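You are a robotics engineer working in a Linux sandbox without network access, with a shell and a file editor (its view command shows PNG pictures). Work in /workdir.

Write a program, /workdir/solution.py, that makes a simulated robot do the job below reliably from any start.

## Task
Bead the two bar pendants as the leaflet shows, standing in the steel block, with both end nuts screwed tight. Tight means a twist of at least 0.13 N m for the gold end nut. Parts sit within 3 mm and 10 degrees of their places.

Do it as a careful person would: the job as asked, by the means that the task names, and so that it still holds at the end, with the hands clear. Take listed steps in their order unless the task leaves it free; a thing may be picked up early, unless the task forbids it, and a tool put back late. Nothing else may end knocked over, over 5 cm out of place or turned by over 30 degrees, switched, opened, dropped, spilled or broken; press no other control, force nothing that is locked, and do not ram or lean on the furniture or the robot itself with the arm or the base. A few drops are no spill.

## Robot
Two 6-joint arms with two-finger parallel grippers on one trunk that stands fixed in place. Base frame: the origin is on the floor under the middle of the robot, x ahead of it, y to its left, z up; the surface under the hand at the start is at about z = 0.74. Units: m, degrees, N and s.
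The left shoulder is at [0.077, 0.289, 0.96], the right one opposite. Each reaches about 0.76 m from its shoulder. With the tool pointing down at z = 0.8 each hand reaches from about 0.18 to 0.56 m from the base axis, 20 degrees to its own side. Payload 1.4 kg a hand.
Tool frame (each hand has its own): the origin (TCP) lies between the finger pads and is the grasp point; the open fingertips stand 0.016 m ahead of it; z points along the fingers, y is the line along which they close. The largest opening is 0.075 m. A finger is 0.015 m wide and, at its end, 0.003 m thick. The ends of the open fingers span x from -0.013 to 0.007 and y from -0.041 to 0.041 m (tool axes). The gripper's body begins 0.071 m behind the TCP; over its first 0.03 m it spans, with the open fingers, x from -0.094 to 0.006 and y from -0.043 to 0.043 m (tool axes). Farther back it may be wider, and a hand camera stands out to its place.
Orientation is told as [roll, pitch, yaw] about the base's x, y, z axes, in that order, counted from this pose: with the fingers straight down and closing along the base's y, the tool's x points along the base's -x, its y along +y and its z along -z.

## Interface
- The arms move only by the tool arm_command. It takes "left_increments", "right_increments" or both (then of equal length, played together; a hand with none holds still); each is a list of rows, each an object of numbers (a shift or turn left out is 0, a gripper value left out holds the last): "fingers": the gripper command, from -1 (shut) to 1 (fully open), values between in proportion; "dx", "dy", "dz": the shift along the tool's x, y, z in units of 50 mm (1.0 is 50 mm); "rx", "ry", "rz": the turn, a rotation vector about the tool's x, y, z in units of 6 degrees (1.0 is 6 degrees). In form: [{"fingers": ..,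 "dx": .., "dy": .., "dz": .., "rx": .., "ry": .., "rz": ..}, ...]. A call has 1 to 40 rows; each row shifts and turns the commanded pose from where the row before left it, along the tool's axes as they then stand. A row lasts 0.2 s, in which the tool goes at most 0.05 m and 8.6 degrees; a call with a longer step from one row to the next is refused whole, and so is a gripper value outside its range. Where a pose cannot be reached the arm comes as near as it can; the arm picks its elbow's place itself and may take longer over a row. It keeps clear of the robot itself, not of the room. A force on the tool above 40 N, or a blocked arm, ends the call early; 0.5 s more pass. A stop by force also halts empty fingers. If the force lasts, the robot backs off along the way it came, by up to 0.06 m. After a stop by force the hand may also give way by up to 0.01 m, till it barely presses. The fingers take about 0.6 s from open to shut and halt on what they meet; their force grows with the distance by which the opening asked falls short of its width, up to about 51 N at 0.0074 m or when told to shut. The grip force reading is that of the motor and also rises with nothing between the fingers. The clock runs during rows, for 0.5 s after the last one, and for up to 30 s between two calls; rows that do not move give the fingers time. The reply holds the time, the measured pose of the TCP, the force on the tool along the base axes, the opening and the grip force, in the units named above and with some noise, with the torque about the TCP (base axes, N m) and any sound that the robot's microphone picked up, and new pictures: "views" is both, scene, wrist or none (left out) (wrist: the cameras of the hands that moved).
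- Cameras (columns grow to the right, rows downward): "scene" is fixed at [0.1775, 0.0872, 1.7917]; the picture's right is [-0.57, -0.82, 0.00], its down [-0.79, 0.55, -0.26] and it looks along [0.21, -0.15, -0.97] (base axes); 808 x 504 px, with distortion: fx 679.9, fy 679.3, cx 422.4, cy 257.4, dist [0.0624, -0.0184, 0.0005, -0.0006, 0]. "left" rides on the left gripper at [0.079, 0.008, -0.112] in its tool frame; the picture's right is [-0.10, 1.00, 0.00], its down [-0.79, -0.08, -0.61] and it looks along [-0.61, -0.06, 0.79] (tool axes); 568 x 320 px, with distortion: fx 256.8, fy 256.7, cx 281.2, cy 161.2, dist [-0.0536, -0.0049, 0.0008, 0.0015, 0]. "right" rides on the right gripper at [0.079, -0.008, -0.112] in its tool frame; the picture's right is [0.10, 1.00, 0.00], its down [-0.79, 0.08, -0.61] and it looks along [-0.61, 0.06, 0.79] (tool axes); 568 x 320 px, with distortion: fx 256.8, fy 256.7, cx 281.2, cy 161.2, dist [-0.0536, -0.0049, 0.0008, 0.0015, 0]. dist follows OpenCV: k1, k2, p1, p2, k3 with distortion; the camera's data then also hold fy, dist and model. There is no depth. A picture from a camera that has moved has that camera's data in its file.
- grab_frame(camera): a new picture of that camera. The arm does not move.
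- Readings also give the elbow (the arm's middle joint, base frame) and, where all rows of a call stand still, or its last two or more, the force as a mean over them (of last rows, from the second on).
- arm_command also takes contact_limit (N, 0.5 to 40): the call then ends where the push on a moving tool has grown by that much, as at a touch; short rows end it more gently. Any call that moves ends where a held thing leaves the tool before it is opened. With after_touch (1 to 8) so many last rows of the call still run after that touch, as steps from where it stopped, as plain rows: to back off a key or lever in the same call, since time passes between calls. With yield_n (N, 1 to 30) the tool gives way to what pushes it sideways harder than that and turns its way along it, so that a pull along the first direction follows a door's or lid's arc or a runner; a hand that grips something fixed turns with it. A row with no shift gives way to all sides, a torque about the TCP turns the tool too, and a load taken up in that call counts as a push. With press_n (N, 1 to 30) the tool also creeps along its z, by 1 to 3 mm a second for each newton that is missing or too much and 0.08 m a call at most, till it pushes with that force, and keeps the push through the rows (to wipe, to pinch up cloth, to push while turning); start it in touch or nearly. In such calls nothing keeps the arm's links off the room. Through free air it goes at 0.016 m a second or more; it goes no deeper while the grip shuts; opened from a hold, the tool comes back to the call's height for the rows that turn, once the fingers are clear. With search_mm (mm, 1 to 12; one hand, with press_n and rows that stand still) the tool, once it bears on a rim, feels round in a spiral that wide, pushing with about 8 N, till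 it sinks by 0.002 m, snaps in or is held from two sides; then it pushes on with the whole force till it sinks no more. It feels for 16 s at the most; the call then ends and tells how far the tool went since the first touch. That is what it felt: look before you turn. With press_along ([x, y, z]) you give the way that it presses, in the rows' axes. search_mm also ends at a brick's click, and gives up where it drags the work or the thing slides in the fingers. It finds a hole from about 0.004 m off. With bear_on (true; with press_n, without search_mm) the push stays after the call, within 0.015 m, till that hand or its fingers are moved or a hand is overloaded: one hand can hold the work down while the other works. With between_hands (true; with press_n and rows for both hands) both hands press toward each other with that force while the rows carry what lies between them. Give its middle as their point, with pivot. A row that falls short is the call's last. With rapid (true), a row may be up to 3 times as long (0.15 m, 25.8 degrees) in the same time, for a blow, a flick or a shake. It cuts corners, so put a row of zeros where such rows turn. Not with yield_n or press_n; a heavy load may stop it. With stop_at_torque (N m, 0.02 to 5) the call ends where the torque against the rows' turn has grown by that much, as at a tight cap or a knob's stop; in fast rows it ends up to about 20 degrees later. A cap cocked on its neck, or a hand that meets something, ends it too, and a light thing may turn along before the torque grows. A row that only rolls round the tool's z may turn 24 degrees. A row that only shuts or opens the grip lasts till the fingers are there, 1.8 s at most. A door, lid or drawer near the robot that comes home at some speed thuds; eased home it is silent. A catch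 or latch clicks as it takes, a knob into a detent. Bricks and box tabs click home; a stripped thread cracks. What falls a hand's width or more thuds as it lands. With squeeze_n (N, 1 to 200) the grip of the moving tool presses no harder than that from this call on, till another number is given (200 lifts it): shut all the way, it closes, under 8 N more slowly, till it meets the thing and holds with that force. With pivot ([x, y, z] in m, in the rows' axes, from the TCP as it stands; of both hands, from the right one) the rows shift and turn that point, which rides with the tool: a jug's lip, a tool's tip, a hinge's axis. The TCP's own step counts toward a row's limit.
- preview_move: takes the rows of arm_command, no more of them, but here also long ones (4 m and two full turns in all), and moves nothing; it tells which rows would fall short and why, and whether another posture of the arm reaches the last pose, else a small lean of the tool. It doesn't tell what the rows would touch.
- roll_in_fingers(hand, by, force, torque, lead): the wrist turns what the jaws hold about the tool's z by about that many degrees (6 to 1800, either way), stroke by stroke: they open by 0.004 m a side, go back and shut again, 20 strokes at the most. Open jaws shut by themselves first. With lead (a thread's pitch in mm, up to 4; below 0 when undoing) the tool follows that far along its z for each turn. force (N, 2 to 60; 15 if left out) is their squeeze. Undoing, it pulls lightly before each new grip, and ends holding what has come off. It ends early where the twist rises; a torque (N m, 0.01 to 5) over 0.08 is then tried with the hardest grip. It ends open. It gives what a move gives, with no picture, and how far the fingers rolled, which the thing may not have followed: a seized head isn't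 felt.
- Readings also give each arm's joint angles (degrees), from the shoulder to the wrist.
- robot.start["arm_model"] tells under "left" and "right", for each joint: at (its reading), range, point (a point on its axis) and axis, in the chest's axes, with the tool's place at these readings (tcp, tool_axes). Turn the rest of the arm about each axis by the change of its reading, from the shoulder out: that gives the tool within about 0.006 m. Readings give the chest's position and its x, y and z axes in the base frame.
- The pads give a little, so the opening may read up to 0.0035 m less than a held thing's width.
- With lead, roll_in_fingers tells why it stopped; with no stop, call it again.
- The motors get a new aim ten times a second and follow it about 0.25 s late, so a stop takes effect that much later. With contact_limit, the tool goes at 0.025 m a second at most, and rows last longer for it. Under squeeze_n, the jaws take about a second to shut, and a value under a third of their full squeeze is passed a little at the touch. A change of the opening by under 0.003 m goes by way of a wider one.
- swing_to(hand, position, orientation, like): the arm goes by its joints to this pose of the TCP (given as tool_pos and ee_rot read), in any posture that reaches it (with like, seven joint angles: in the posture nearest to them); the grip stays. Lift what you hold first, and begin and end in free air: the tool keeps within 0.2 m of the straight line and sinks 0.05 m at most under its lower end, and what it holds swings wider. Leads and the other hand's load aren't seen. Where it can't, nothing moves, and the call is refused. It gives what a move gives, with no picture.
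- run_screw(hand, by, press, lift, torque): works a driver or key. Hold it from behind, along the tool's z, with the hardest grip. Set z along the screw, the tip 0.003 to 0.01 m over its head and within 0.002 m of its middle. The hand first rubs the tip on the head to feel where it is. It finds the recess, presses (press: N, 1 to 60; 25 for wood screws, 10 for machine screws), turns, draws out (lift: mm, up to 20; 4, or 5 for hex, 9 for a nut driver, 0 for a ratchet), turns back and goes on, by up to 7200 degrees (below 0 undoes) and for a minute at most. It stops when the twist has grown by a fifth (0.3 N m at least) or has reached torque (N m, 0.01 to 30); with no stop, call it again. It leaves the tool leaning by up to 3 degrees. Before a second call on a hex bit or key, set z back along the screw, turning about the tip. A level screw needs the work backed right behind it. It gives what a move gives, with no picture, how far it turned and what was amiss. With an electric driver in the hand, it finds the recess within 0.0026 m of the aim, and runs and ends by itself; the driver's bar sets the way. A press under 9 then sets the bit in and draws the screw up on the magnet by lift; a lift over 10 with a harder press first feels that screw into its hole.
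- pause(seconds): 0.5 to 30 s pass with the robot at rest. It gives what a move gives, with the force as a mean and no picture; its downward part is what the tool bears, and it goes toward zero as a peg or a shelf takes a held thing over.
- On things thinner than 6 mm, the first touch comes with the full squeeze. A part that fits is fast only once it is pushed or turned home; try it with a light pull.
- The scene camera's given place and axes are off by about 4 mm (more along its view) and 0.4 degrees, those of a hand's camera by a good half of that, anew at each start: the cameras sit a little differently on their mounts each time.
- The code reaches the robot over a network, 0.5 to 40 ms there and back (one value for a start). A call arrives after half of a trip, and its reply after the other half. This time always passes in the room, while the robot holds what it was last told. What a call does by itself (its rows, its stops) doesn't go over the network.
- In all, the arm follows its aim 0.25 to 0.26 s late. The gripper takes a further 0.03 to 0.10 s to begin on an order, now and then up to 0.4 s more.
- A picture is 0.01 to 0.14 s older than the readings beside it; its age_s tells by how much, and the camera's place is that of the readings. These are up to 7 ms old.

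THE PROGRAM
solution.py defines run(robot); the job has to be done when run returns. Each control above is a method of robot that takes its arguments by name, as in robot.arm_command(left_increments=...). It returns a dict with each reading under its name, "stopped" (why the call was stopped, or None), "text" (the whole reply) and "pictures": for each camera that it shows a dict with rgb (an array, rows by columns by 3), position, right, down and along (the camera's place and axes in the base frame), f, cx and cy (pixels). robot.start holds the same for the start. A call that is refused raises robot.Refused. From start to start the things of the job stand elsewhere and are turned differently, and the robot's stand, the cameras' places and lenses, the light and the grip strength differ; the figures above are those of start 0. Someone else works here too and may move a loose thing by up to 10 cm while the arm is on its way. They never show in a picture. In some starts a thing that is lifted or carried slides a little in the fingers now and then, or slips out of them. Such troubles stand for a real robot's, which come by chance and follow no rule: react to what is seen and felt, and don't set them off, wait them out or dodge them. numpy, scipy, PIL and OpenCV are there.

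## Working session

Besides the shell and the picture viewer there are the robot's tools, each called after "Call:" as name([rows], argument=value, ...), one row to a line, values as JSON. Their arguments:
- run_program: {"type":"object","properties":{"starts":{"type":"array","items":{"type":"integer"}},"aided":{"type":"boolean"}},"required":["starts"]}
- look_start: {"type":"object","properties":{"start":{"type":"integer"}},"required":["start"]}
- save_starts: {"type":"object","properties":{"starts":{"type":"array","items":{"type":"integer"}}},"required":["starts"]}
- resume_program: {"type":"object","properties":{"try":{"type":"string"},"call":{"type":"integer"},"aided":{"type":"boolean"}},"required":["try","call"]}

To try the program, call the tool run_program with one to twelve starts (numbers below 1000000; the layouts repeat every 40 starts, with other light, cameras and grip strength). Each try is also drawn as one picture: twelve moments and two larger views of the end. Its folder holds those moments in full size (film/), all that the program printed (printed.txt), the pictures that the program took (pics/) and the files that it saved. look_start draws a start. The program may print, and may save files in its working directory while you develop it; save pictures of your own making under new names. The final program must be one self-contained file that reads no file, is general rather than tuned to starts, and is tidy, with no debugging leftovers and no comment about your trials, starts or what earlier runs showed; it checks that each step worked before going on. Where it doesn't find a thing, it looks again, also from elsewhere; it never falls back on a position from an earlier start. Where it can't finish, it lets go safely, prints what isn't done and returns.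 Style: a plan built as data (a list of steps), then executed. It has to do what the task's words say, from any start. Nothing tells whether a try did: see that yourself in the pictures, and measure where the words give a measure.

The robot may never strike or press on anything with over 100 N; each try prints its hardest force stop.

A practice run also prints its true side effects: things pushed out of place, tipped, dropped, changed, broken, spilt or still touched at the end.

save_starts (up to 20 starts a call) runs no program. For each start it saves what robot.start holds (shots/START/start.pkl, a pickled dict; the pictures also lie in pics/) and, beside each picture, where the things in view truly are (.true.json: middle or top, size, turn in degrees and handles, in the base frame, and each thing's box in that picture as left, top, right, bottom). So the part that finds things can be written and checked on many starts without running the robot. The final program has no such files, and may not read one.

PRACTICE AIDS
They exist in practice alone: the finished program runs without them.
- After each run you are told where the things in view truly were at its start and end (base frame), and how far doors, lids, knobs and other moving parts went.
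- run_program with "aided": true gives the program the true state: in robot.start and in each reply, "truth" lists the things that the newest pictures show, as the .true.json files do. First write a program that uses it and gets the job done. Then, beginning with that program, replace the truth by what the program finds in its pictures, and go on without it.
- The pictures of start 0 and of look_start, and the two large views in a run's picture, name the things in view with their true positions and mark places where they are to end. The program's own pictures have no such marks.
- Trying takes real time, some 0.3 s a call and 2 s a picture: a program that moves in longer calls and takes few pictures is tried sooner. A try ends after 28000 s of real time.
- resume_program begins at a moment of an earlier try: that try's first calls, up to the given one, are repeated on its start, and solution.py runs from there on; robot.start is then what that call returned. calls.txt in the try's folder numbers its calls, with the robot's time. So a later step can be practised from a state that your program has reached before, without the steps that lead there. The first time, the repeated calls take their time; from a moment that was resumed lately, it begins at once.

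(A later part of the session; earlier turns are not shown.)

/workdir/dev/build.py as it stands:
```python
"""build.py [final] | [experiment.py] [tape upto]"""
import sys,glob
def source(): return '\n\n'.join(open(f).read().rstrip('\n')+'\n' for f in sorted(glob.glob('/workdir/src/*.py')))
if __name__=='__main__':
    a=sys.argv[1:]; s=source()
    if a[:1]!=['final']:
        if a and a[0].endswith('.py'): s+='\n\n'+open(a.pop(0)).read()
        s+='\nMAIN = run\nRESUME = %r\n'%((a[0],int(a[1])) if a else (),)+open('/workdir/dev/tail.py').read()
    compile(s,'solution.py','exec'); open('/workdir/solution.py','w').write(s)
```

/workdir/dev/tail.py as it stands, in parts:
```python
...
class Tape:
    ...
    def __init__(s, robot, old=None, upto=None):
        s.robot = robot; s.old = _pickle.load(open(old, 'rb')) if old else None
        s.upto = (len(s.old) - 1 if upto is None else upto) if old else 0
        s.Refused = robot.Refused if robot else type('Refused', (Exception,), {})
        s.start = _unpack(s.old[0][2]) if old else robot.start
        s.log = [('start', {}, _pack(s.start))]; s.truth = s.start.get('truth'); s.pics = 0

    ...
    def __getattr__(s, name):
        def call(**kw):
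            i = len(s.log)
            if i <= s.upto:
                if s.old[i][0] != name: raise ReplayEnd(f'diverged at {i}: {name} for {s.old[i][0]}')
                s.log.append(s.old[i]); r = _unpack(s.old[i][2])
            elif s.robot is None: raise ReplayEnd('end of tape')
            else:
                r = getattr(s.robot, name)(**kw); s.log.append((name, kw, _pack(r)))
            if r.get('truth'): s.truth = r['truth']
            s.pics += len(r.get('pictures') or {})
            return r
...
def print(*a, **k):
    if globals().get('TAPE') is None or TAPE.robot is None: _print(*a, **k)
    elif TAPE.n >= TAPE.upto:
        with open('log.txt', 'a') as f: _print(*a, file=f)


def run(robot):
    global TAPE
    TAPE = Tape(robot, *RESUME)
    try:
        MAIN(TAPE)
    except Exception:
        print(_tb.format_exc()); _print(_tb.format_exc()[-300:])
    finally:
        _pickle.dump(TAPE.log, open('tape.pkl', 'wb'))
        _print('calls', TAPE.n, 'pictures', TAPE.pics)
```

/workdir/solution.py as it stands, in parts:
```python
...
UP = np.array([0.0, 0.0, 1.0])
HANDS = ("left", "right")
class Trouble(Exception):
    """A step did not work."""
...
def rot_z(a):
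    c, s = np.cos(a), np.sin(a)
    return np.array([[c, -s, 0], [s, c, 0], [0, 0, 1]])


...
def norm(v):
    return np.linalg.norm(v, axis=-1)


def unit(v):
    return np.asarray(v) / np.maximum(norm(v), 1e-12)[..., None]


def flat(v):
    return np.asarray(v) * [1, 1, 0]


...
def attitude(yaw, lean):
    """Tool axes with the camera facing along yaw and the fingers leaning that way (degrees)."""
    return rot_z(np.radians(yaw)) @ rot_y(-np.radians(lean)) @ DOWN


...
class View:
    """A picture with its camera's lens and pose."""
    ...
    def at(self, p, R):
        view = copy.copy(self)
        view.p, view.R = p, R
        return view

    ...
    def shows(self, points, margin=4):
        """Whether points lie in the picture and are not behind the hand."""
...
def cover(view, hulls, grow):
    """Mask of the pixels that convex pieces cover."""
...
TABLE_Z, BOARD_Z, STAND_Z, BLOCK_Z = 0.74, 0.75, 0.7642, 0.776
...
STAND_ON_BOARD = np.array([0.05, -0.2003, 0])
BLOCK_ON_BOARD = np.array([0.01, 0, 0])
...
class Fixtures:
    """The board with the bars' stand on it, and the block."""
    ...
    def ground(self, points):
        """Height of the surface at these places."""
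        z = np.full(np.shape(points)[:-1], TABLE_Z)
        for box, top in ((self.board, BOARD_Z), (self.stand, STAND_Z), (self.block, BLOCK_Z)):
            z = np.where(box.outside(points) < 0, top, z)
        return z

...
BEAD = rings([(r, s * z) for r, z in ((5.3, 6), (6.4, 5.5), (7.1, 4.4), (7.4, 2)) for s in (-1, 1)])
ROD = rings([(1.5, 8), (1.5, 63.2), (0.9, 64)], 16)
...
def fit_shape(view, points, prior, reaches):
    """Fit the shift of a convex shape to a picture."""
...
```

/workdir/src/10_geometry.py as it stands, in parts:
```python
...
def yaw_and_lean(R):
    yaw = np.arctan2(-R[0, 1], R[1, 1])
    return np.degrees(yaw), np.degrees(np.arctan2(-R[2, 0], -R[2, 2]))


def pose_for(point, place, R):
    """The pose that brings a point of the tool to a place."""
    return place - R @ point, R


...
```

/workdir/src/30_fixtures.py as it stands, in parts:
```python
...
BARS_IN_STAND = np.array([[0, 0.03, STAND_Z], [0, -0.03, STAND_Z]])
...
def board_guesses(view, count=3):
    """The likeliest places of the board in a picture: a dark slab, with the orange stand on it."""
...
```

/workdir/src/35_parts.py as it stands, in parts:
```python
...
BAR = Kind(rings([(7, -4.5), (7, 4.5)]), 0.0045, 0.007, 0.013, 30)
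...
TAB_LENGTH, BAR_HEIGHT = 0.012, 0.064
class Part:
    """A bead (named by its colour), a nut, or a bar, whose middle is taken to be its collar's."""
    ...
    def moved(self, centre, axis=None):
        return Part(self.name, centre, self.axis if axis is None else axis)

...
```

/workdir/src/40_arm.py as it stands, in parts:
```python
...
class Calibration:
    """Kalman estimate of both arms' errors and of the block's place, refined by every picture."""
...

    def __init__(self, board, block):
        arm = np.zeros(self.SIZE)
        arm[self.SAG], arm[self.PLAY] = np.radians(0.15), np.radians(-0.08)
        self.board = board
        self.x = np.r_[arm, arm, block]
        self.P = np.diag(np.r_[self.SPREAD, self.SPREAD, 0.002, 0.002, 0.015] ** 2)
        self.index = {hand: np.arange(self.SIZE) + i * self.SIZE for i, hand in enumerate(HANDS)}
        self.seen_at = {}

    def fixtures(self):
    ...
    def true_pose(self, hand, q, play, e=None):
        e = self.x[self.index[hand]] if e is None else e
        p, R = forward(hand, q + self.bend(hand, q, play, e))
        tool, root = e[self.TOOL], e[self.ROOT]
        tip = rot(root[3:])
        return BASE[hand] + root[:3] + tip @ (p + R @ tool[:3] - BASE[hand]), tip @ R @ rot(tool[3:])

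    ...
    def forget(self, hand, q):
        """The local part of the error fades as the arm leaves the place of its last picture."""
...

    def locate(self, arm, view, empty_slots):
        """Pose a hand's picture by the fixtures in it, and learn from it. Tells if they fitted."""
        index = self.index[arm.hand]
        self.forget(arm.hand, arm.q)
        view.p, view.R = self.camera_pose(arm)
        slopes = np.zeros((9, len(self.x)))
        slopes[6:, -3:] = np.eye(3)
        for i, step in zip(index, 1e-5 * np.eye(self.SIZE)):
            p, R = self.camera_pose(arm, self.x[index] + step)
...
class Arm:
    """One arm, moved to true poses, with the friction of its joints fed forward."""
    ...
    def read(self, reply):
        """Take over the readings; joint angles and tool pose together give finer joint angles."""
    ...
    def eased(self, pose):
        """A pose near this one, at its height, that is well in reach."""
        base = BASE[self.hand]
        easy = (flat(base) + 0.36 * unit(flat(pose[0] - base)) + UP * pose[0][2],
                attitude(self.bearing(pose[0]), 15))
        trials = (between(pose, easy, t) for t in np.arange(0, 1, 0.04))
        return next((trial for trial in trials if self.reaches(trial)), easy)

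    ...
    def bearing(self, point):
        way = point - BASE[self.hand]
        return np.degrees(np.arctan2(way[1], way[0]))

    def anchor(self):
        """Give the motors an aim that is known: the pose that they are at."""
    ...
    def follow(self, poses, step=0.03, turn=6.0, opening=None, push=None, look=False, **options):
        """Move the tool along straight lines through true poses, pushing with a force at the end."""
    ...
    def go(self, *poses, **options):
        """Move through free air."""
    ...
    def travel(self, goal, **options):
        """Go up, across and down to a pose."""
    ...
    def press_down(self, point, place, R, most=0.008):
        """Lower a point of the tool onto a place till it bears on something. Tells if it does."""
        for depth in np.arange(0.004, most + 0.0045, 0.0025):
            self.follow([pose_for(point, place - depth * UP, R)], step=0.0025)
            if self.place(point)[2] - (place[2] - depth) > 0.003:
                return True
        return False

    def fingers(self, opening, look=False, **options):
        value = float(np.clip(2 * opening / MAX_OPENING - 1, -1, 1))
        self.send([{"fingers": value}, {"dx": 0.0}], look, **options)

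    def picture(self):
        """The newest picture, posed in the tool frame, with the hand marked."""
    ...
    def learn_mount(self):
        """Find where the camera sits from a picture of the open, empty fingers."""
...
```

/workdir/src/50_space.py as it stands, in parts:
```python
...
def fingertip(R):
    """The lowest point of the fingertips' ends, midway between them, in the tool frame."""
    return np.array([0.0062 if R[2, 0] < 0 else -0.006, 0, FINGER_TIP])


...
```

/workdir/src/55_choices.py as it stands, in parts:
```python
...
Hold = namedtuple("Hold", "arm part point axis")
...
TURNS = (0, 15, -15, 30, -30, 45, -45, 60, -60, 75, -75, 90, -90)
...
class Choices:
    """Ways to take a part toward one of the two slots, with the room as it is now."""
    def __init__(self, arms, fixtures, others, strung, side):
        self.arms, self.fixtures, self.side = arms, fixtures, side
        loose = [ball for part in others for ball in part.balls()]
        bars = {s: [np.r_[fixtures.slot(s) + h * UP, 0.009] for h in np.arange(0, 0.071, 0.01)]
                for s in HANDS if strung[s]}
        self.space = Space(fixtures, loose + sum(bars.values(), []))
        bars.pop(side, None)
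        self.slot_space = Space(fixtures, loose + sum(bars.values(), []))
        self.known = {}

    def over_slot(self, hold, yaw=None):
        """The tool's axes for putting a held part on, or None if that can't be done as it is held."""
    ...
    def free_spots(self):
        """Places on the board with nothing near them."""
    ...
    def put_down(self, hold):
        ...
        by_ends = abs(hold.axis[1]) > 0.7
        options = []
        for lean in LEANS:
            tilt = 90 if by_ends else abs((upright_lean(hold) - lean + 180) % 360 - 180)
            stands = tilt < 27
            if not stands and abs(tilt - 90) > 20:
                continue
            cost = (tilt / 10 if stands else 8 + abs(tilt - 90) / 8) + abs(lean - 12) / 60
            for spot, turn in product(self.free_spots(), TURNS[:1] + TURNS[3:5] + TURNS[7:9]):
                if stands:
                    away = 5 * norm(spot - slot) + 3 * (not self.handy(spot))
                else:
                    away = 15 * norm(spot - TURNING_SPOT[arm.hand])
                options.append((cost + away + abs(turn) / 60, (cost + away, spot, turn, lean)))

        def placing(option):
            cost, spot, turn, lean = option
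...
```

```bash
cd /workdir && python3 - <<'E'
s=open('src/55_choices.py').read()
s=s.replace('''        self.known = {}

''','''        self.spots = self.free_spots()
        self.known = {}

''').replace("product(self.free_spots(), TURNS","product(self.spots, TURNS")
open('src/55_choices.py','w').write(s)
E
cat > src/60_job.py <<'E'
# ---------------------------------------------------------------- the job

PARK = {"left": np.array([0.22, 0.42, 0.97]), "right": np.array([0.22, -0.42, 0.97])}
SIGN = {"left": 1, "right": -1}
SEARCH = np.array([[0, 0], [0, 0], [-1.3, 0], [1.3, 0], [0, 0], [-2.6, 0], [2.6, 0], [0, 1.3], [0, -1.3]]) / 1000


class Job:
    """The robot's skills, and what it knows of the work."""

    def __init__(self, robot):
        self.robot = robot
        self.calibration = Calibration(np.zeros(3), BLOCK_ON_BOARD)
        self.arms = {hand: Arm(robot, hand, self.calibration) for hand in HANDS}
        self.arm = None
        self.hold = None
        self.parts = []
        self.strung = {side: [] for side in HANDS}

    @property
    def fixtures(self):
        return self.calibration.fixtures()

    def choices(self, side, part):
        others = [other for other in self.parts if other is not part]
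        return Choices(self.arms, self.fixtures, others, self.strung, side)

    # ---- arms

    def park(self):
        """Move the working arm out of the way."""
        arm, self.arm = self.arm, None
        if arm:
            place = PARK[arm.hand]
            arm.travel((place, attitude(arm.bearing(place), 12)))

    def use(self, arm):
        if arm is not self.arm:
            self.park()
        self.arm = arm
        return arm

    # ---- looking

    def look(self, arm):
        """The hand's newest picture, posed by the fixtures that it shows."""
        view = arm.picture()
        if self.hold:
            held = self.hold.part.moved(self.hold.point, self.hold.axis)
            view.hidden |= cover(view, [held.points], 5)
        empty = [side for side in HANDS if not self.strung[side]]
        view.located = self.calibration.locate(arm, view, empty)
        log("look", arm.hand[0], view.located, f"{view.fits.sum()}/{len(view.fits)}")
        return view

    def get_bearings(self):
        """Park the arms, find the board, and learn each arm's errors from pictures of it."""
        for hand, arm in self.arms.items():
            arm.learn_mount()
            arm.anchor()
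            arm.go((PARK[hand], attitude(arm.bearing(PARK[hand]), 12)))
        scene = View(self.robot.grab_frame(camera="scene")["pictures"]["scene"])
        board = board_guesses(scene)[0]
        self.calibration.start_over(board)
        views = []
        for hand, arm in self.arms.items():
            self.use(arm)
            s = SIGN[hand]
            for (x, y, z), yaw, lean, opening in (
                    ((-0.09, 0.12, 0.93), -25, 15, 0.04), ((-0.06, 0.02, 0.9), -10, 25, 0.02),
                    ((0.01, 0.06, 0.91), -90, -15, 0.075), ((0.01, 0.19, 0.91), -90, -15, 0.075),
                    ((0.01, 0.33, 0.91), -80, -15, 0.075)):
                pose = self.fixtures.board.point([x, s * y, z]), attitude(s * yaw, lean)
                arm.travel(arm.eased(pose), opening=opening, look=True)
                arm.learn_mount()
                views.append(self.look(arm))
        self.survey(scene, views)

    def survey(self, scene, views):
        raise NotImplementedError

    def find(self, name):
        found = [part for part in self.parts if part.name == name]
        if not found:
            raise Trouble(f"no {name} was found")
        return max(found, key=lambda part: part.centre[1])

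    def sighted(self, view, part, doubt):
        """The part's middle, from its outline in a picture and the height at which it rests."""
        prior = np.diag([doubt, doubt, 1e-4]) ** 2
        reaches = (8, 6, 4, 3, 2, 2) if doubt > 0.003 else (4, 3, 2, 2)
        d, _, fits, _ = fit_shape(view, part.points, prior, reaches)
        log("sighted", part.name, d * 1e3, round(fits.mean(), 2), (part.centre + d) * 1e3)
        if len(fits) < 10 or fits.mean() < 0.4:
            raise Trouble(f"the {part.name} was not where it had been seen")
        return part.centre + flat(d)

    def measure_hold(self, view):
        """Find the held part in the picture; its height in the fingers is known from the grip."""
        arm, part, point, axis = self.hold
        view = view.at(*arm.mount)
        view.hidden = np.zeros_like(view.hidden)
        ray = unit(point - view.p)
        prior = 0.002 ** 2 * (np.eye(3) - 0.99 * np.outer(ray, ray))
        d, _, fits, _ = fit_shape(view, part.moved(point, axis).points, prior, (4, 3, 2, 2))
        ray = unit(point + d - view.p)
        seen = view.p + ray * ((point - view.p) @ axis) / (ray @ axis)
        log("hold", seen * 1e3, (seen - point) * 1e3, round(fits.mean(), 2))
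        self.hold = self.hold._replace(point=seen)

    def rod_tip(self, view, side):
        """Where the tip of a seated bar is."""
        tip = self.fixtures.slot(side) + BAR_HEIGHT * UP
        bare = 0.055 - 0.012 * (len(self.strung[side]) - 1)
        rod = np.maximum(ROD, [-1, -1, 0.002 - bare])
        d, _, fits, _ = fit_shape(view, tip + rod, np.diag([0.001, 0.001, 1e-4]) ** 2, (3, 2, 2))
        log("rod", d * 1e3, round(fits.mean(), 2))
        return tip + flat(d)

    # ---- taking and putting down

    def pick(self, part, grip):
        """Set the fingertips down on either side of a part, and shut them on it."""
        arm, R, point, opening = grip
        self.use(arm)
        floor = float(self.fixtures.ground(part.centre))
        height = R[2] @ (point - fingertip(R))

        def level():
            return flat(part.centre) + (floor + height) * UP

        arm.travel(pose_for(point, level() + 0.025 * UP, R), opening=opening, look=True)
        part.centre = self.sighted(self.look(arm), part, 0.004)
        for _ in range(4):
            arm.go(pose_for(point, level() + 0.007 * UP, R), step=0.006)
            if not arm.press_down(point, level(), R):
                raise Trouble("the fingertips did not meet the surface")
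            above = arm.place(point)[2] - level()[2]
            log("touch", round(above * 1e3, 1))
            if above > 0.005:
                raise Trouble("the fingertips came down on something")
            self.calibration.touched(arm, point, level()[2])
            part.centre = self.sighted(self.look(arm), part, 0.002)
            off = (level() - arm.place(point)) @ rot_z(np.radians(yaw_and_lean(R)[0]))
            log("off", off * 1e3)
            if abs(off[0]) < 0.0025 and abs(off[1]) < 0.0035:
                break
        p, R = arm.pose
        arm.fingers(0, squeeze_n=part.kind.squeeze)
        log("shut", round(arm.opening * 1e3, 1))
        if not 0.0095 < arm.opening < 0.0165:
            raise Trouble(f"the fingers did not get hold of the {part.name}")
        middle = ((part.centre - p) @ R) * [1, 0, 1]
        middle += R[2] * (part.centre[2] - floor - R[2] @ (middle - fingertip(R)))
        self.hold = Hold(arm, part, middle, unit((part.axis @ R) * [1, 0, 1]))
        self.parts.remove(part)
        arm.go((p + 0.004 * UP, R), (p + 0.02 * UP, R), step=0.008, look=True)
        self.measure_hold(self.look(arm))

    def release(self, opening=0.025):
        arm, self.hold = self.hold.arm, None
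        arm.fingers(opening)

    def put_down(self, side):
        """Put the held part on a free place of the board."""
        arm, part, point, axis = self.hold
        placing = self.choices(side, part).put_down(self.hold)
        if placing is None:
            raise Trouble("there is no room to put a part down")
        _, place, R = placing
        arm.travel(pose_for(point, place + 0.008 * UP, R))
        arm.press_down(point, place, R)
        self.parts.append(part.moved(flat(arm.place(point)) + (BOARD_Z + part.kind.half) * UP, UP))
        self.release()

    def bring(self, name, side):
        """Get a part into a hand that can put it on; returns the tool's axes for that."""
        for _ in range(6):
            part = self.find(name)
            choices = self.choices(side, part)
            grip = choices.grip(part, self.arm)
            if grip is None:
                raise Trouble(f"there is no way to grip the {name}")
            yaw = yaw_and_lean(grip.R)[0] - np.degrees(self.fixtures.stand.place[2])
            R = choices.over_slot(Hold(grip.arm, part, grip.point, part.axis @ grip.R), yaw)
            log("grip", name, part.centre, grip.arm.hand, np.round(yaw_and_lean(grip.R)), grip.point * 1e3, R is not None)
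            self.pick(part, grip)
            if R is not None:
                return R
            self.put_down(side)
        raise Trouble(f"the {name} could not be brought into reach")

    # ---- putting together

    def insert(self, R, reach, mouth, mouth_in):
        """Lower the held part's end, a reach below its middle, into or onto a mouth; returns that."""
        arm = self.hold.arm

        def end():
            return self.hold.point - reach * self.hold.axis

        ahead = rot_z(np.radians(yaw_and_lean(R)[0]))
        if self.hold.part.kind is BAR:
            ahead = self.fixtures.block.R
        arm.travel(pose_for(end(), mouth + 0.013 * UP, R), look=True)
        for offset in SEARCH:
            view = self.look(arm)
            self.measure_hold(view)
            mouth = mouth_in(view)
            aim = mouth + ahead[:, :2] @ offset
            log("  over", (arm.place(end()) - mouth) @ ahead * 1e3)
            for _ in range(3):
                arm.go(pose_for(end(), aim + 0.0035 * UP, R), step=0.003)
                log("  near", (arm.place(end()) - mouth) @ ahead * 1e3)
                if norm(flat(arm.place(end()) - aim)) < 0.001:
                    break
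                arm.go(pose_for(end(), aim + 0.011 * UP, R), step=0.006)
            arm.follow([pose_for(end(), aim - 0.0045 * UP, R)], step=0.003)
            log("  in", offset * 1e3, (arm.place(end()) - mouth) @ ahead * 1e3)
            if arm.place(end())[2] < mouth[2] - 0.0028:
                return mouth
            arm.go(pose_for(end(), aim + 0.013 * UP, R), step=0.006, look=True)
        raise Trouble(f"the {self.hold.part.name} did not go on")

    def seat(self, name, side):
        """Stand a bar in a slot of the block."""
        R = self.bring(name, side)
        arm = self.hold.arm
        slot = self.insert(R, BAR.half + TAB_LENGTH, self.fixtures.slot(side),
                           lambda view: self.fixtures.slot(side))
        point = self.hold.point
        seated = flat(arm.place(point)) + (slot[2] + BAR.half) * UP
        arm.press_down(point, seated, R)
        log("seated", (arm.place(point) - slot) * 1e3)
        if arm.place(point)[2] > seated[2] + 0.003:
            raise Trouble("the bar did not go down into its slot")
        self.release()
        self.strung[side].append(name)
        arm.go(pose_for(point, seated + 0.03 * UP, R), pose_for(point, seated + 0.075 * UP, R),
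               step=0.02, look=True)
        self.rod_tip(self.look(arm), side)

    def put_on(self, name, side):
        """Bring a bead or a nut onto a bar's tip; returns the tip's place and the tool's axes."""
        R = self.bring(name, side)
        tip = self.fixtures.slot(side) + BAR_HEIGHT * UP
        return self.insert(R, self.hold.part.kind.half, tip, lambda view: self.rod_tip(view, side)), R

    def string(self, name, side):
        """Thread a bead onto a bar and lower it toward the one before."""
        tip, R = self.put_on(name, side)
        arm, _, point, _ = self.hold
        rest = BLOCK_Z + 2 * BAR.half + (2 * len(self.strung[side]) - 1) * BEAD.half
        low = flat(arm.place(point) + tip) / 2 + max(rest + 0.005, tip[2] - 0.025) * UP
        arm.follow([pose_for(point, low, R)], step=0.005)
        log("lowered", (arm.place(point) - low) * 1e3)
        self.release()
        self.strung[side].append(name)
        arm.go(pose_for(point, tip + 0.012 * UP, R), step=0.012, look=True)
        self.look(arm)

    def cap(self, name, side):
        """Set a nut on a bar's tip."""
        tip, R = self.put_on(name, side)
        arm, _, point, _ = self.hold
        arm.press_down(point, tip + 0.003 * UP, R)
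        log("capped", (arm.place(point) - tip) * 1e3)
        self.release()
        self.strung[side].append(name)
        arm.go(pose_for(point, tip + 0.022 * UP, R), step=0.012, look=True)
        self.look(arm)
E
cat > src/90_plan.py <<'E'
# ---------------------------------------------------------------- the plan

PLAN = [
    (Job.seat, "bar", "left"), (Job.seat, "bar", "right"),
    (Job.string, "red", "left"), (Job.string, "green", "right"),
    (Job.string, "white", "left"), (Job.string, "blue", "right"),
    (Job.string, "black", "left"), (Job.string, "yellow", "right"),
    (Job.string, "white", "left"), (Job.string, "blue", "right"),
    (Job.cap, "nut", "left"), (Job.cap, "nut", "right"),
]


def run(robot):
    job = Job(robot)
    job.get_bearings()
    for skill, name, side in PLAN:
        log("=====", skill.__name__, name, side)
        skill(job, name, side)
    job.park()
E
python3 - <<'E'
s=open('/workdir/src/40_arm.py').read()
s=s.replace('''    def __init__(self, board, block):
        arm = np.zeros(self.SIZE)
        arm[self.SAG], arm[self.PLAY] = np.radians(0.15), np.radians(-0.08)
        self.board = board
        self.x = np.r_[arm, arm, block]
        self.P = np.diag(np.r_[self.SPREAD, self.SPREAD, 0.002, 0.002, 0.015] ** 2)
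        self.index = {hand: np.arange(self.SIZE) + i * self.SIZE for i, hand in enumerate(HANDS)}
        self.seen_at = {}
''','''    def __init__(self):
        self.index = {hand: np.arange(self.SIZE) + i * self.SIZE for i, hand in enumerate(HANDS)}
        self.start_over(np.zeros(3))

    def start_over(self, board):
        """Know nothing but the board's place."""
        arm = np.zeros(self.SIZE)
        arm[self.SAG], arm[self.PLAY] = np.radians(0.15), np.radians(-0.08)
        self.board = board
        self.x = np.r_[arm, arm, Fixtures(board).block.place]
        self.P = np.diag(np.r_[self.SPREAD, self.SPREAD, 0.002, 0.002, 0.015] ** 2)
        self.seen_at = {}
''')
s=s.replace('''    def locate(self, arm''','''    def touched(self, arm, point, z):
        """Learn from a point of the tool being at a known height."""
        def height(e):
            p, R = self.true_pose(arm.hand, arm.q, arm.play, e)
            return p[2] + R[2] @ point

        self.forget(arm.hand, arm.q)
        index, slopes = self.index[arm.hand], np.zeros(len(self.x))
        now = height(self.x[index])
        slopes[index] = [(height(self.x[index] + step) - now) / 1e-5 for step in 1e-5 * np.eye(self.SIZE)]
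        gain = self.P @ slopes / (slopes @ self.P @ slopes + 0.0004 ** 2)
        self.x += gain * (z - now)
        self.P -= np.outer(gain, slopes @ self.P)

    def locate(self, arm''')
open('/workdir/src/40_arm.py','w').write(s)
s=open('/workdir/src/60_job.py').read()
s=s.replace("Calibration(np.zeros(3), BLOCK_ON_BOARD)","Calibration()")
open('/workdir/src/60_job.py','w').write(s)
s=open('/workdir/dev/tail.py').read()
s=s.replace('''def run(robot):
    global TAPE''','''def log(*a):
    if globals().get('TAPE') is not None: print(TAPE.n, '%.0f' % TAPE.t, *a)


def run(robot):
    global TAPE''')
s=s.replace("s.pics = 0","s.pics = 0; s.t = 0; s.seen = {}")
s=s.replace("            s.pics +=","            s.t = r.get('t', s.t)\n            if r.get('stopped'): print('!!!! stopped', i, r['stopped'])\n            s.pics +=")
open('/workdir/dev/tail.py','w').write(s)
E
cat > exp/aid.py <<'E'
def tname(t):
    n=t['name']; return 'bar' if 'bar' in n else 'nut' if 'nut' in n else n.split()[0]
def _survey(self,scene,views):
    seen=[]
    for n,k,r in TAPE.log:
        for t in r.get('truth') or []:
            if not any(t['name']==u['name'] and norm(np.array(t['centre'])-u['centre'])<.008 for u in seen): seen.append(t)
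    B=np.array([t for t in seen if 'board' in t['name']][0]['centre'])*[1,1,0]
    TAPE.to_world=lambda c:self.fixtures.board.point(np.array(c)-B)
    log('board',self.fixtures.board.place,B)
    self.parts=[Part('bar',p+UP*BAR.half) for p in self.fixtures.board.point(STAND_ON_BOARD+BARS_IN_STAND)]
    for t in seen:
        if 'bead' in t['name'].split() or 'nut' in t['name']: self.parts.append(Part(tname(t),TAPE.to_world(t['centre'])))
Job.survey=_survey
E
cat > exp/a1.py <<'E'
PLAN=PLAN[:10]
E
cat exp/aid.py exp/a1.py > tmp/e.py; python3 dev/build.py tmp/e.py && python3 -c "import ast;ast.parse(open('/workdir/solution.py').read())"; grep -n "def press_down" -A8 src/40_arm.py
```

```text
291:    def press_down(self, point, place, R, most=0.008):
292-        """Lower a point of the tool onto a place till it bears on something. Tells if it does."""
293-        for depth in np.arange(0.004, most + 0.0045, 0.0025):
294-            self.follow([pose_for(point, place - depth * UP, R)], step=0.0025)
295-            if self.place(point)[2] - (place[2] - depth) > 0.003:
296-                return True
297-        return False
298-
299-    def fingers(self, opening, look=False, **options):
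```

Call:
run_program(starts=[40,41,42,44,46,53], aided=true)

```text
start 40: the program ran to its end; ended at 198 s after 123 calls; force stops 0; side effects: bar is still touched; picture: runs/016_start40/film.png
truly, at the start (base frame, m): gold pendant bar middle [0.525, -0.17, 0.79], turned -90.0 degrees; red bead middle [0.317, -0.056, 0.746], turned 160.0 degrees; white bead middle [0.613, -0.058, 0.746], turned 157.0 degrees; black bead middle [0.569, 0.19, 0.756], turned -10.0 degrees; white bead middle [0.319, 0.063, 0.746], turned -89.0 degrees; gold pendant bar middle [0.525, -0.23, 0.79], turned -90.0 degrees; green bead middle [0.381, 0.014, 0.756], turned -43.0 degrees; blue bead middle [0.396, -0.035, 0.756], turned 72.0 degrees; yellow bead middle [0.618, 0.28, 0.746], turned 27.0 degrees; blue bead middle [0.406, -0.088, 0.756], turned -42.0 degrees; gold end nut middle [0.424, -0.139, 0.758], turned -21.0 degrees; gold end nut middle [0.597, -0.272, 0.748], turned 168.0 degrees; purple bead middle [0.42, 0.222, 0.756], turned -90.0 degrees; steel beading block middle [0.485, 0.0, 0.763], turned -90.0 degrees; pink bead middle [0.475, 0.27, 0.756], turned -90.0 degrees; grey beading board middle [0.475, 0.0, 0.752], turned -90.0 degrees
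truly, at the end (base frame, m): gold pendant bar middle [0.485, 0.035, 0.802], turned -90.0 degrees; red bead middle [0.317, -0.056, 0.746], turned 160.0 degrees; white bead middle [0.613, -0.058, 0.746], turned 157.0 degrees; black bead middle [0.569, 0.19, 0.756], turned -10.0 degrees; white bead middle [0.319, 0.063, 0.746], turned -89.0 degrees; gold pendant bar middle [0.486, -0.036, 0.825], turned -90.0 degrees; green bead middle [0.381, 0.014, 0.756], turned -43.0 degrees; blue bead middle [0.396, -0.035, 0.756], turned 72.0 degrees; yellow bead middle [0.618, 0.28, 0.746], turned 27.0 degrees; gold end nut middle [0.424, -0.139, 0.758], turned -21.0 degrees; gold end nut middle [0.597, -0.272, 0.748], turned 168.0 degrees; steel beading block middle [0.485, 0.0, 0.763], turned -90.0 degrees; grey beading board middle [0.475, 0.0, 0.752], turned -90.0 degrees; purple bead middle [0.42, 0.222, 0.756], turned -90.0 degrees; leaflet middle [0.783, 0.055, 0.873], turned -98.0 degrees; pink bead middle [0.475, 0.27, 0.756], turned -90.0 degrees
e 1391, in seat
    slot = self.insert(R, BAR.half + TAB_LENGTH, self.fixtures.slot(side),
                       lambda view: self.fixtures.slot(side))
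  File "solution.py", line 1385, in insert
    raise Trouble(f"the {self.hold.part.name} did not go on")
<run_path>.Trouble: the bar did not go on

calls 123 pictures 37

start 41: the program ran to its end; ended at 113 s after 54 calls; force stops 0; side effects: none; picture: runs/016_start41/film.png
truly, at the start (base frame, m): gold pendant bar middle [0.525, -0.22, 0.79], turned -90.0 degrees; red bead middle [0.618, -0.09, 0.746], turned -127.0 degrees; white bead middle [0.395, -0.113, 0.756], turned -168.0 degrees; black bead middle [0.315, 0.095, 0.746], turned -108.0 degrees; white bead middle [0.507, 0.14, 0.756], turned 167.0 degrees; gold pendant bar middle [0.525, -0.28, 0.79], turned -90.0 degrees; green bead middle [0.548, 0.046, 0.756], turned -146.0 degrees; blue bead middle [0.54, 0.336, 0.746], turned 81.0 degrees; yellow bead middle [0.393, 0.002, 0.756], turned -8.0 degrees; blue bead middle [0.32, 0.158, 0.746], turned 32.0 degrees; gold end nut middle [0.557, -0.146, 0.758], turned 104.0 degrees; gold end nut middle [0.558, -0.32, 0.758], turned 8.0 degrees; purple bead middle [0.42, 0.172, 0.756], turned -90.0 degrees; steel beading block middle [0.485, -0.05, 0.763], turned -90.0 degrees; grey beading board middle [0.475, -0.05, 0.752], turned -90.0 degrees
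truly, at the end (base frame, m): gold pendant bar middle [0.485, -0.015, 0.802], turned -90.0 degrees; red bead middle [0.618, -0.09, 0.746], turned -127.0 degrees; black bead middle [0.315, 0.095, 0.746], turned -108.0 degrees; white bead middle [0.507, 0.14, 0.756], turned 167.0 degrees; gold pendant bar middle [0.485, -0.085, 0.802], turned -90.0 degrees; green bead middle [0.548, 0.046, 0.756], turned -146.0 degrees; blue bead middle [0.54, 0.336, 0.746], turned 81.0 degrees; yellow bead middle [0.393, 0.002, 0.756], turned -8.0 degrees; blue bead middle [0.32, 0.158, 0.746], turned 32.0 degrees; gold end nut middle [0.557, -0.146, 0.758], turned 104.0 degrees; gold end nut middle [0.558, -0.32, 0.758], turned 8.0 degrees; leaflet middle [0.785, -0.06, 0.873], turned -102.0 degrees; steel beading block middle [0.485, -0.05, 0.763], turned -90.0 degrees; grey beading board middle [0.475, -0.05, 0.752], turned -90.0 degrees; purple bead middle [0.42, 0.172, 0.756], turned -90.0 degrees; pink bead middle [0.475, 0.22, 0.756], turned -90.0 degrees
in pick
    part.centre = self.sighted(self.look(arm), part, 0.004)
                  ~~~~~~~~~~~~^^^^^^^^^^^^^^^^^^^^^^^^^^^^^
  File "solution.py", line 1257, in sighted
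    raise Trouble(f"the {part.name} was not where it had been seen")
<run_path>.Trouble: the red was not where it had been seen

calls 54 pictures 24

start 42: the program ran to its end; ended at 64 s after 24 calls; force stops 0; side effects: none; picture: runs/016_start42/film.png
truly, at the start (base frame, m): gold pendant bar middle [0.425, -0.17, 0.79], turned -90.0 degrees; red bead middle [0.222, 0.21, 0.746], turned 48.0 degrees; white bead middle [0.465, 0.211, 0.756], turned 78.0 degrees; black bead middle [0.48, 0.259, 0.756], turned -34.0 degrees; white bead middle [0.535, -0.05, 0.746], turned 58.0 degrees; gold pendant bar middle [0.425, -0.23, 0.79], turned -90.0 degrees; green bead middle [0.41, 0.3, 0.756], turned 91.0 degrees; blue bead middle [0.224, 0.008, 0.746], turned 118.0 degrees; yellow bead middle [0.22, 0.109, 0.746], turned -153.0 degrees; blue bead middle [0.506, 0.09, 0.746], turned 83.0 degrees; gold end nut middle [0.377, -0.091, 0.758], turned -172.0 degrees; gold end nut middle [0.387, -0.307, 0.758], turned 113.0 degrees; purple bead middle [0.32, 0.222, 0.756], turned -90.0 degrees; steel beading block middle [0.385, 0.0, 0.763], turned -90.0 degrees; grey beading board middle [0.375, 0.0, 0.752], turned -90.0 degrees; pink bead middle [0.375, 0.27, 0.756], turned -90.0 degrees
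truly, at the end (base frame, m): gold pendant bar middle [0.421, -0.166, 0.802], turned -98.0 degrees; red bead middle [0.222, 0.21, 0.746], turned 48.0 degrees; white bead middle [0.465, 0.211, 0.756], turned 78.0 degrees; black bead middle [0.48, 0.259, 0.756], turned -34.0 degrees; white bead middle [0.535, -0.05, 0.746], turned 58.0 degrees; gold pendant bar middle [0.425, -0.23, 0.79], turned -90.0 degrees; green bead middle [0.41, 0.3, 0.756], turned 91.0 degrees; blue bead middle [0.224, 0.008, 0.746], turned 118.0 degrees; blue bead middle [0.506, 0.09, 0.746], turned 83.0 degrees; gold end nut middle [0.377, -0.091, 0.758], turned -172.0 degrees; gold end nut middle [0.387, -0.307, 0.758], turned 113.0 degrees; steel beading block middle [0.385, 0.0, 0.763], turned -90.0 degrees; grey beading board middle [0.375, 0.0, 0.752], turned -90.0 degrees; leaflet middle [0.666, 0.0, 0.873], turned -90.0 degrees; purple bead middle [0.32, 0.222, 0.756], turned -90.0 degrees; pink bead middle [0.375, 0.27, 0.756], turned -90.0 degrees
self.go(*up, *across, *down, goal, step=0.042, turn=8.3, **options)
    ~~~~~~~^^^^^^^^^^^^^^^^^^^^^^^^^^^^^^^^^^^^^^^^^^^^^^^^^^^^^^^^^^^^
  File "solution.py", line 868, in go
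    raise Trouble(f"the {self.hand} arm was stopped on its way")
<run_path>.Trouble: the right arm was stopped on its way

calls 24 pictures 15

start 44: the program ran to its end; ended at 438 s after 235 calls; force stops 0; side effects: none; picture: runs/016_start44/film.png
truly, at the start (base frame, m): gold pendant bar middle [0.425, -0.22, 0.79], turned -90.0 degrees; red bead middle [0.427, 0.338, 0.746], turned 95.0 degrees; white bead middle [0.449, -0.022, 0.756], turned 78.0 degrees; black bead middle [0.519, 0.067, 0.746], turned -164.0 degrees; white bead middle [0.218, 0.091, 0.746], turned -100.0 degrees; gold pendant bar middle [0.425, -0.28, 0.79], turned -90.0 degrees; green bead middle [0.289, 0.008, 0.756], turned -96.0 degrees; blue bead middle [0.222, 0.054, 0.746], turned -15.0 degrees; yellow bead middle [0.45, -0.189, 0.756], turned 47.0 degrees; blue bead middle [0.422, 0.126, 0.756], turned 100.0 degrees; gold end nut middle [0.364, -0.142, 0.758], turned 106.0 degrees; gold end nut middle [0.373, -0.347, 0.758], turned 90.0 degrees; purple bead middle [0.32, 0.172, 0.756], turned -90.0 degrees; pink bead middle [0.375, 0.22, 0.756], turned -90.0 degrees; steel beading block middle [0.385, -0.05, 0.763], turned -90.0 degrees; grey beading board middle [0.375, -0.05, 0.752], turned -90.0 degrees
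truly, at the end (base frame, m): gold pendant bar middle [0.385, -0.015, 0.802], turned -90.0 degrees; white bead middle [0.371, 0.002, 0.782], turned 0.0 degrees; black bead middle [0.385, -0.015, 0.814], turned 180.0 degrees; white bead middle [0.385, -0.016, 0.803], turned -113.0 degrees; gold pendant bar middle [0.385, -0.085, 0.802], turned -91.0 degrees; green bead middle [0.385, -0.085, 0.791], turned -94.0 degrees; blue bead middle [0.385, -0.085, 0.814], turned -9.0 degrees; yellow bead middle [0.385, -0.086, 0.803], turned 53.0 degrees; blue bead middle [0.343, -0.048, 0.757], turned -135.0 degrees; gold end nut middle [0.364, -0.142, 0.758], turned 106.0 degrees; gold end nut middle [0.373, -0.347, 0.758], turned 90.0 degrees; pink bead middle [0.375, 0.22, 0.756], turned -90.0 degrees; purple bead middle [0.32, 0.172, 0.756], turned -90.0 degrees; yellow polishing cloth middle [0.54, 0.477, 0.757]; teal display cloth middle [0.555, -0.585, 0.766]; steel beading block middle [0.385, -0.05, 0.763], turned -90.0 degrees
calls 235 pictures 78

start 46: the program ran to its end; ended at 54 s after 20 calls; force stops 0; side effects: bead board is still touched; picture: runs/016_start46/film.png
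truly, at the start (base frame, m): gold pendant bar middle [0.525, -0.27, 0.79], turned -90.0 degrees; red bead middle [0.33, 0.137, 0.746], turned -56.0 degrees; white bead middle [0.313, 0.223, 0.746], turned 112.0 degrees; black bead middle [0.56, 0.139, 0.756], turned 71.0 degrees; white bead middle [0.546, 0.244, 0.746], turned 56.0 degrees; gold pendant bar middle [0.525, -0.33, 0.79], turned -90.0 degrees; green bead middle [0.324, 0.1, 0.746], turned 55.0 degrees; blue bead middle [0.314, -0.139, 0.746], turned -44.0 degrees; yellow bead middle [0.62, -0.057, 0.746], turned -81.0 degrees; blue bead middle [0.31, -0.029, 0.746], turned 43.0 degrees; gold end nut middle [0.598, -0.247, 0.748], turned 66.0 degrees; gold end nut middle [0.478, -0.405, 0.758], turned -169.0 degrees; purple bead middle [0.42, 0.122, 0.756], turned -90.0 degrees; pink bead middle [0.475, 0.17, 0.756], turned -90.0 degrees; steel beading block middle [0.485, -0.1, 0.763], turned -90.0 degrees; grey beading board middle [0.475, -0.1, 0.752], turned -90.0 degrees
truly, at the end (base frame, m): gold pendant bar middle [0.525, -0.27, 0.79], turned -90.0 degrees; red bead middle [0.33, 0.137, 0.746], turned -56.0 degrees; white bead middle [0.313, 0.223, 0.746], turned 112.0 degrees; black bead middle [0.56, 0.139, 0.756], turned 71.0 degrees; white bead middle [0.546, 0.244, 0.746], turned 56.0 degrees; gold pendant bar middle [0.525, -0.33, 0.79], turned -90.0 degrees; green bead middle [0.324, 0.1, 0.746], turned 55.0 degrees; blue bead middle [0.314, -0.139, 0.746], turned -44.0 degrees; yellow bead middle [0.62, -0.057, 0.746], turned -81.0 degrees; blue bead middle [0.31, -0.029, 0.746], turned 43.0 degrees; gold end nut middle [0.598, -0.247, 0.748], turned 66.0 degrees; gold end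 nut middle [0.478, -0.405, 0.758], turned -169.0 degrees; grey beading board middle [0.475, -0.1, 0.752], turned -90.0 degrees; steel beading block middle [0.485, -0.1, 0.763], turned -90.0 degrees; leaflet middle [0.797, -0.11, 0.873], turned -95.0 degrees; teal display cloth middle [0.655, -0.635, 0.766]
in pick
    part.centre = self.sighted(self.look(arm), part, 0.002)
                  ~~~~~~~~~~~~^^^^^^^^^^^^^^^^^^^^^^^^^^^^^
  File "solution.py", line 1257, in sighted
    raise Trouble(f"the {part.name} was not where it had been seen")
<run_path>.Trouble: the bar was not where it had been seen

calls 20 pictures 13

start 53: the program ran to its end; ended at 132 s after 73 calls; force stops 0; side effects: bar is still touched; picture: runs/016_start53/film.png
truly, at the start (base frame, m): gold pendant bar middle [0.525, -0.32, 0.79], turned -90.0 degrees; red bead middle [0.415, -0.185, 0.756], turned -107.0 degrees; white bead middle [0.384, -0.221, 0.756], turned -48.0 degrees; black bead middle [0.532, 0.225, 0.746], turned -159.0 degrees; white bead middle [0.413, -0.144, 0.756], turned -93.0 degrees; gold pendant bar middle [0.525, -0.38, 0.79], turned -90.0 degrees; green bead middle [0.341, -0.07, 0.746], turned -95.0 degrees; blue bead middle [0.621, 0.05, 0.746], turned -63.0 degrees; yellow bead middle [0.461, 0.208, 0.746], turned 163.0 degrees; blue bead middle [0.694, 0.075, 0.746], turned -44.0 degrees; gold end nut middle [0.423, -0.288, 0.758], turned 165.0 degrees; gold end nut middle [0.51, -0.458, 0.758], turned -41.0 degrees; purple bead middle [0.42, 0.072, 0.756], turned -90.0 degrees; pink bead middle [0.475, 0.12, 0.756], turned -90.0 degrees; steel beading block middle [0.485, -0.15, 0.763], turned -90.0 degrees; grey beading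 board middle [0.475, -0.15, 0.752], turned -90.0 degrees
truly, at the end (base frame, m): gold pendant bar middle [0.486, -0.117, 0.826], turned -95.0 degrees; red bead middle [0.415, -0.185, 0.756], turned -107.0 degrees; white bead middle [0.384, -0.221, 0.756], turned -48.0 degrees; black bead middle [0.532, 0.225, 0.746], turned -159.0 degrees; white bead middle [0.413, -0.144, 0.756], turned -93.0 degrees; gold pendant bar middle [0.525, -0.38, 0.79], turned -90.0 degrees; green bead middle [0.341, -0.07, 0.746], turned -95.0 degrees; blue bead middle [0.621, 0.05, 0.746], turned -63.0 degrees; yellow bead middle [0.461, 0.208, 0.746], turned 163.0 degrees; blue bead middle [0.694, 0.075, 0.746], turned -44.0 degrees; gold end nut middle [0.423, -0.288, 0.758], turned 165.0 degrees; gold end nut middle [0.51, -0.458, 0.758], turned -41.0 degrees; steel beading block middle [0.485, -0.15, 0.763], turned -90.0 degrees; grey beading board middle [0.475, -0.15, 0.752], turned -90.0 degrees; purple bead middle [0.42, 0.072, 0.756], turned -90.0 degrees; pink bead middle [0.475, 0.12, 0.756], turned -90.0 degrees
e 1391, in seat
    slot = self.insert(R, BAR.half + TAB_LENGTH, self.fixtures.slot(side),
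                       lambda view: self.fixtures.slot(side))
  File "solution.py", line 1385, in insert
    raise Trouble(f"the {self.hold.part.name} did not go on")
<run_path>.Trouble: the bar did not go on

calls 73 pictures 24
```

```bash
cd /workdir; wc -l src/*.py; for s in 40; do echo "--- $s"; head -90 runs/016_start$s/log.txt | cut -c1-150; done; for s in 42 46; do echo "--- $s"; head -24 runs/016_start$s/log.txt | cut -c1-200; done
```

```text
   15 src/00_head.py
  137 src/10_geometry.py
  173 src/20_camera.py
  191 src/30_fixtures.py
   70 src/35_parts.py
  322 src/40_arm.py
   91 src/50_space.py
  147 src/55_choices.py
  271 src/60_job.py
   19 src/90_plan.py
 1436 total
--- 40
6 12 look l True 307/349
7 15 look l True 360/366
8 19 look l True 230/236
9 22 look l True 102/122
10 24 look l True 59/107
12 34 look r True 375/379
13 37 look r True 377/390
14 41 look r True 242/252
15 43 look r True 219/243
16 46 look r True 158/176
16 46 board [ 0.48 -0.    0.  ] [0.47 0.   0.  ]
16 46 ===== seat bar left
16 46 grip bar [ 0.53 -0.17  0.77] right [15. 21.] [ 1.   0.  12.1] True
17 51 look r True 392/407
17 51 sighted bar [ 0.48  0.46 -0.01] 0.9 [ 528.48 -171.84  768.69]
19 55 touch 1.4
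20 55 look r True 329/404
20 55 sighted bar [-0.08  1.11 -0.01] 0.81 [ 528.4  -170.73  768.69]
20 55 off [-0.17  2.14 -0.75]
21 57 shut 12.6
22 58 look r True 395/402
22 58 hold [ 2.16 -0.27 12.75] [ 0.63 -0.27 -0.25] 0.72
23 62 look r True 309/317
23 62 hold [ 2.12 -0.33 12.76] [-0.04 -0.06  0.02] 0.67
23 62   over [-0.53  0.94 19.32]
24 65   near [-0.78 -1.34  1.58]
26 67   near [-1.59 -1.22  4.98]
28 69   near [0.03 0.24 6.83]
29 70   in [0. 0.] [1.77 2.75 2.2 ]
30 72 look r True 326/333
30 72 hold [ 2.17 -0.3  12.74] [ 0.05  0.03 -0.02] 0.74
30 72   over [ 1.11 -0.56  9.29]
31 73   near [-1.2  -0.05  2.52]
33 75   near [-0.94 -0.11  5.85]
34 77   in [0. 0.] [1.73 0.42 2.11]
35 78 look r True 333/345
35 78 hold [ 2.01 -0.29 12.81] [-0.15  0.    0.06] 0.72
35 78   over [-2.02 -3.27  3.03]
36 80   near [-1.15 -0.44  1.95]
37 81   in [-1.3  0. ] [0.07 0.5  1.28]
38 82 look r True 326/339
38 82 hold [ 2.05 -0.27 12.79] [ 0.03  0.02 -0.01] 0.72
38 82   over [-2.63 -0.59  5.46]
39 83   near [2.96 0.98 5.94]
41 85   near [3.28 0.41 7.95]
43 88   near [2.4  0.86 7.6 ]
45 90   in [1.3 0. ] [2.36 0.28 1.85]
46 91 look r True 312/318
46 91 hold [ 2.09 -0.3  12.77] [ 0.05 -0.03 -0.02] 0.69
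46 91   over [ 3.14  1.25 12.02]
47 93   near [ 0.01 -0.87  3.49]
48 94   in [0. 0.] [1.26 1.19 2.67]
49 96 look r True 332/340
49 96 hold [ 2.03 -0.27 12.8 ] [-0.06  0.03  0.02] 0.72
49 96   over [-1.2  -1.33  5.05]
50 97   near [1.99 1.17 1.25]
52 99   near [-2.44 -1.    5.26]
54 101   near [-1.65  0.39  7.6 ]
56 104   in [-2.6  0. ] [-1.03  1.41  4.1 ]
57 105 look r True 318/340
57 105 hold [ 1.98 -0.29 12.82] [-0.05 -0.01  0.02] 0.71
57 105   over [-5.01 -1.84  4.45]
58 106   near [1.07 0.63 7.33]
60 109   near [3.53 1.19 9.74]
62 111   near [3.3  0.95 7.48]
64 114   in [2.6 0. ] [3.68 0.52 1.64]
65 115 look r True 330/340
65 115 hold [ 2.14 -0.28 12.76] [ 0.16  0.01 -0.06] 0.78
65 115   over [ 0.72 -2.12  6.71]
66 116   near [0.84 1.15 4.83]
67 118   in [0.  1.3] [-0.35  0.04  0.81]
68 119 look r True 331/344
68 119 hold [ 1.99 -0.26 12.81] [-0.15  0.02  0.06] 0.71
68 119   over [-1.54 -0.68  4.28]
69 120   near [ 0.5  -1.38 -2.67]
70 122   in [ 0.  -1.3] [ 0.13 -1.2  -3.43]
71 123 seated [-0.49 -1.01  7.42]
73 126 look r True 145/206
73 126 rod [-0.06 -0.08 -0.  ] 0.0
73 126 ===== seat bar right
73 126 grip bar [ 0.53 -0.23  0.77] right [ 8. 21.] [ 1.   0.  12.1] True
74 130 look r True 313/326
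74 130 sighted bar [ 0.37 -0.06 -0.01] 0.91 [ 528.37 -232.36  768.69]
76 134 touch 1.5
77 134 look r True 284/297
77 134 sighted bar [ 0.07 -0.07 -0.  ] 0.91 [ 528.43 -232.42  768.7 ]
77 134 off [-1.39 -0.68 -1.41]
78 136 shut 12.9
79 138 look r True 286/296
79 138 hold [ 4.08  0.03 12.  ] [ 1.41  0.02 -0.55] 0.98
--- 42
6 13 look l True 288/352
7 16 look l True 337/361
8 20 look l True 154/164
9 23 look l True 90/116
10 25 look l True 58/99
12 36 look r True 285/378
13 39 look r True 308/385
14 43 look r True 119/178
15 46 look r True 125/191
16 48 look r True 144/163
16 48 board [ 0.36 -0.01  0.  ] [0.38 0.   0.  ]
16 48 ===== seat bar left
16 48 grip bar [ 0.41 -0.18  0.77] right [19. 21.] [ 1.   0.  12.1] True
17 53 look r True 395/413
17 53 sighted bar [ 0.37 -0.11  0.  ] 0.85 [ 408.37 -180.41  768.7 ]
19 56 touch 1.9
20 56 look r True 376/405
20 56 sighted bar [ 0.28  0.08 -0.02] 0.79 [ 408.64 -180.33  768.68]
20 56 off [ 1.21  1.17 -1.09]
21 58 shut 13.1
22 60 look r True 387/403
22 60 hold [ 2.55 -0.19 12.56] [ 2.34 -0.19 -0.87] 0.76
!!!! stopped 23 stopped in row 11 (right hand): the held thing left the tool; the commanded pose is now the measured one
Traceback (most recent call last):
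--- 46
6 13 look l True 270/329
7 16 look l True 318/357
8 19 look l True 151/185
9 22 look l True 122/160
10 24 look l True 77/117
12 33 look r True 293/371
13 36 look r True 335/398
14 40 look r True 222/261
15 43 look r True 168/198
16 46 look r True 152/167
16 46 board [ 0.47 -0.12  0.  ] [ 0.47 -0.1   0.  ]
16 46 ===== seat bar left
16 46 grip bar [ 0.52 -0.29  0.77] right [ 1. 21.] [ 1.   0.  12.1] True
17 51 look r True 271/399
17 51 sighted bar [ 1.6   0.71 -0.01] 0.69 [ 517.6  -287.59  768.69]
19 54 touch -0.3
20 54 look r True 274/386
20 54 sighted bar [-0.2  -0.45 -0.01] 0.4 [ 517.4  -288.04  768.69]
Traceback (most recent call last):
  File "solution.py", line 1546, in run
    MAIN(TAPE)
    ~~~~^^^^^^
  File "solution.py", line 1453, in run
    skill(job, name, side)
```

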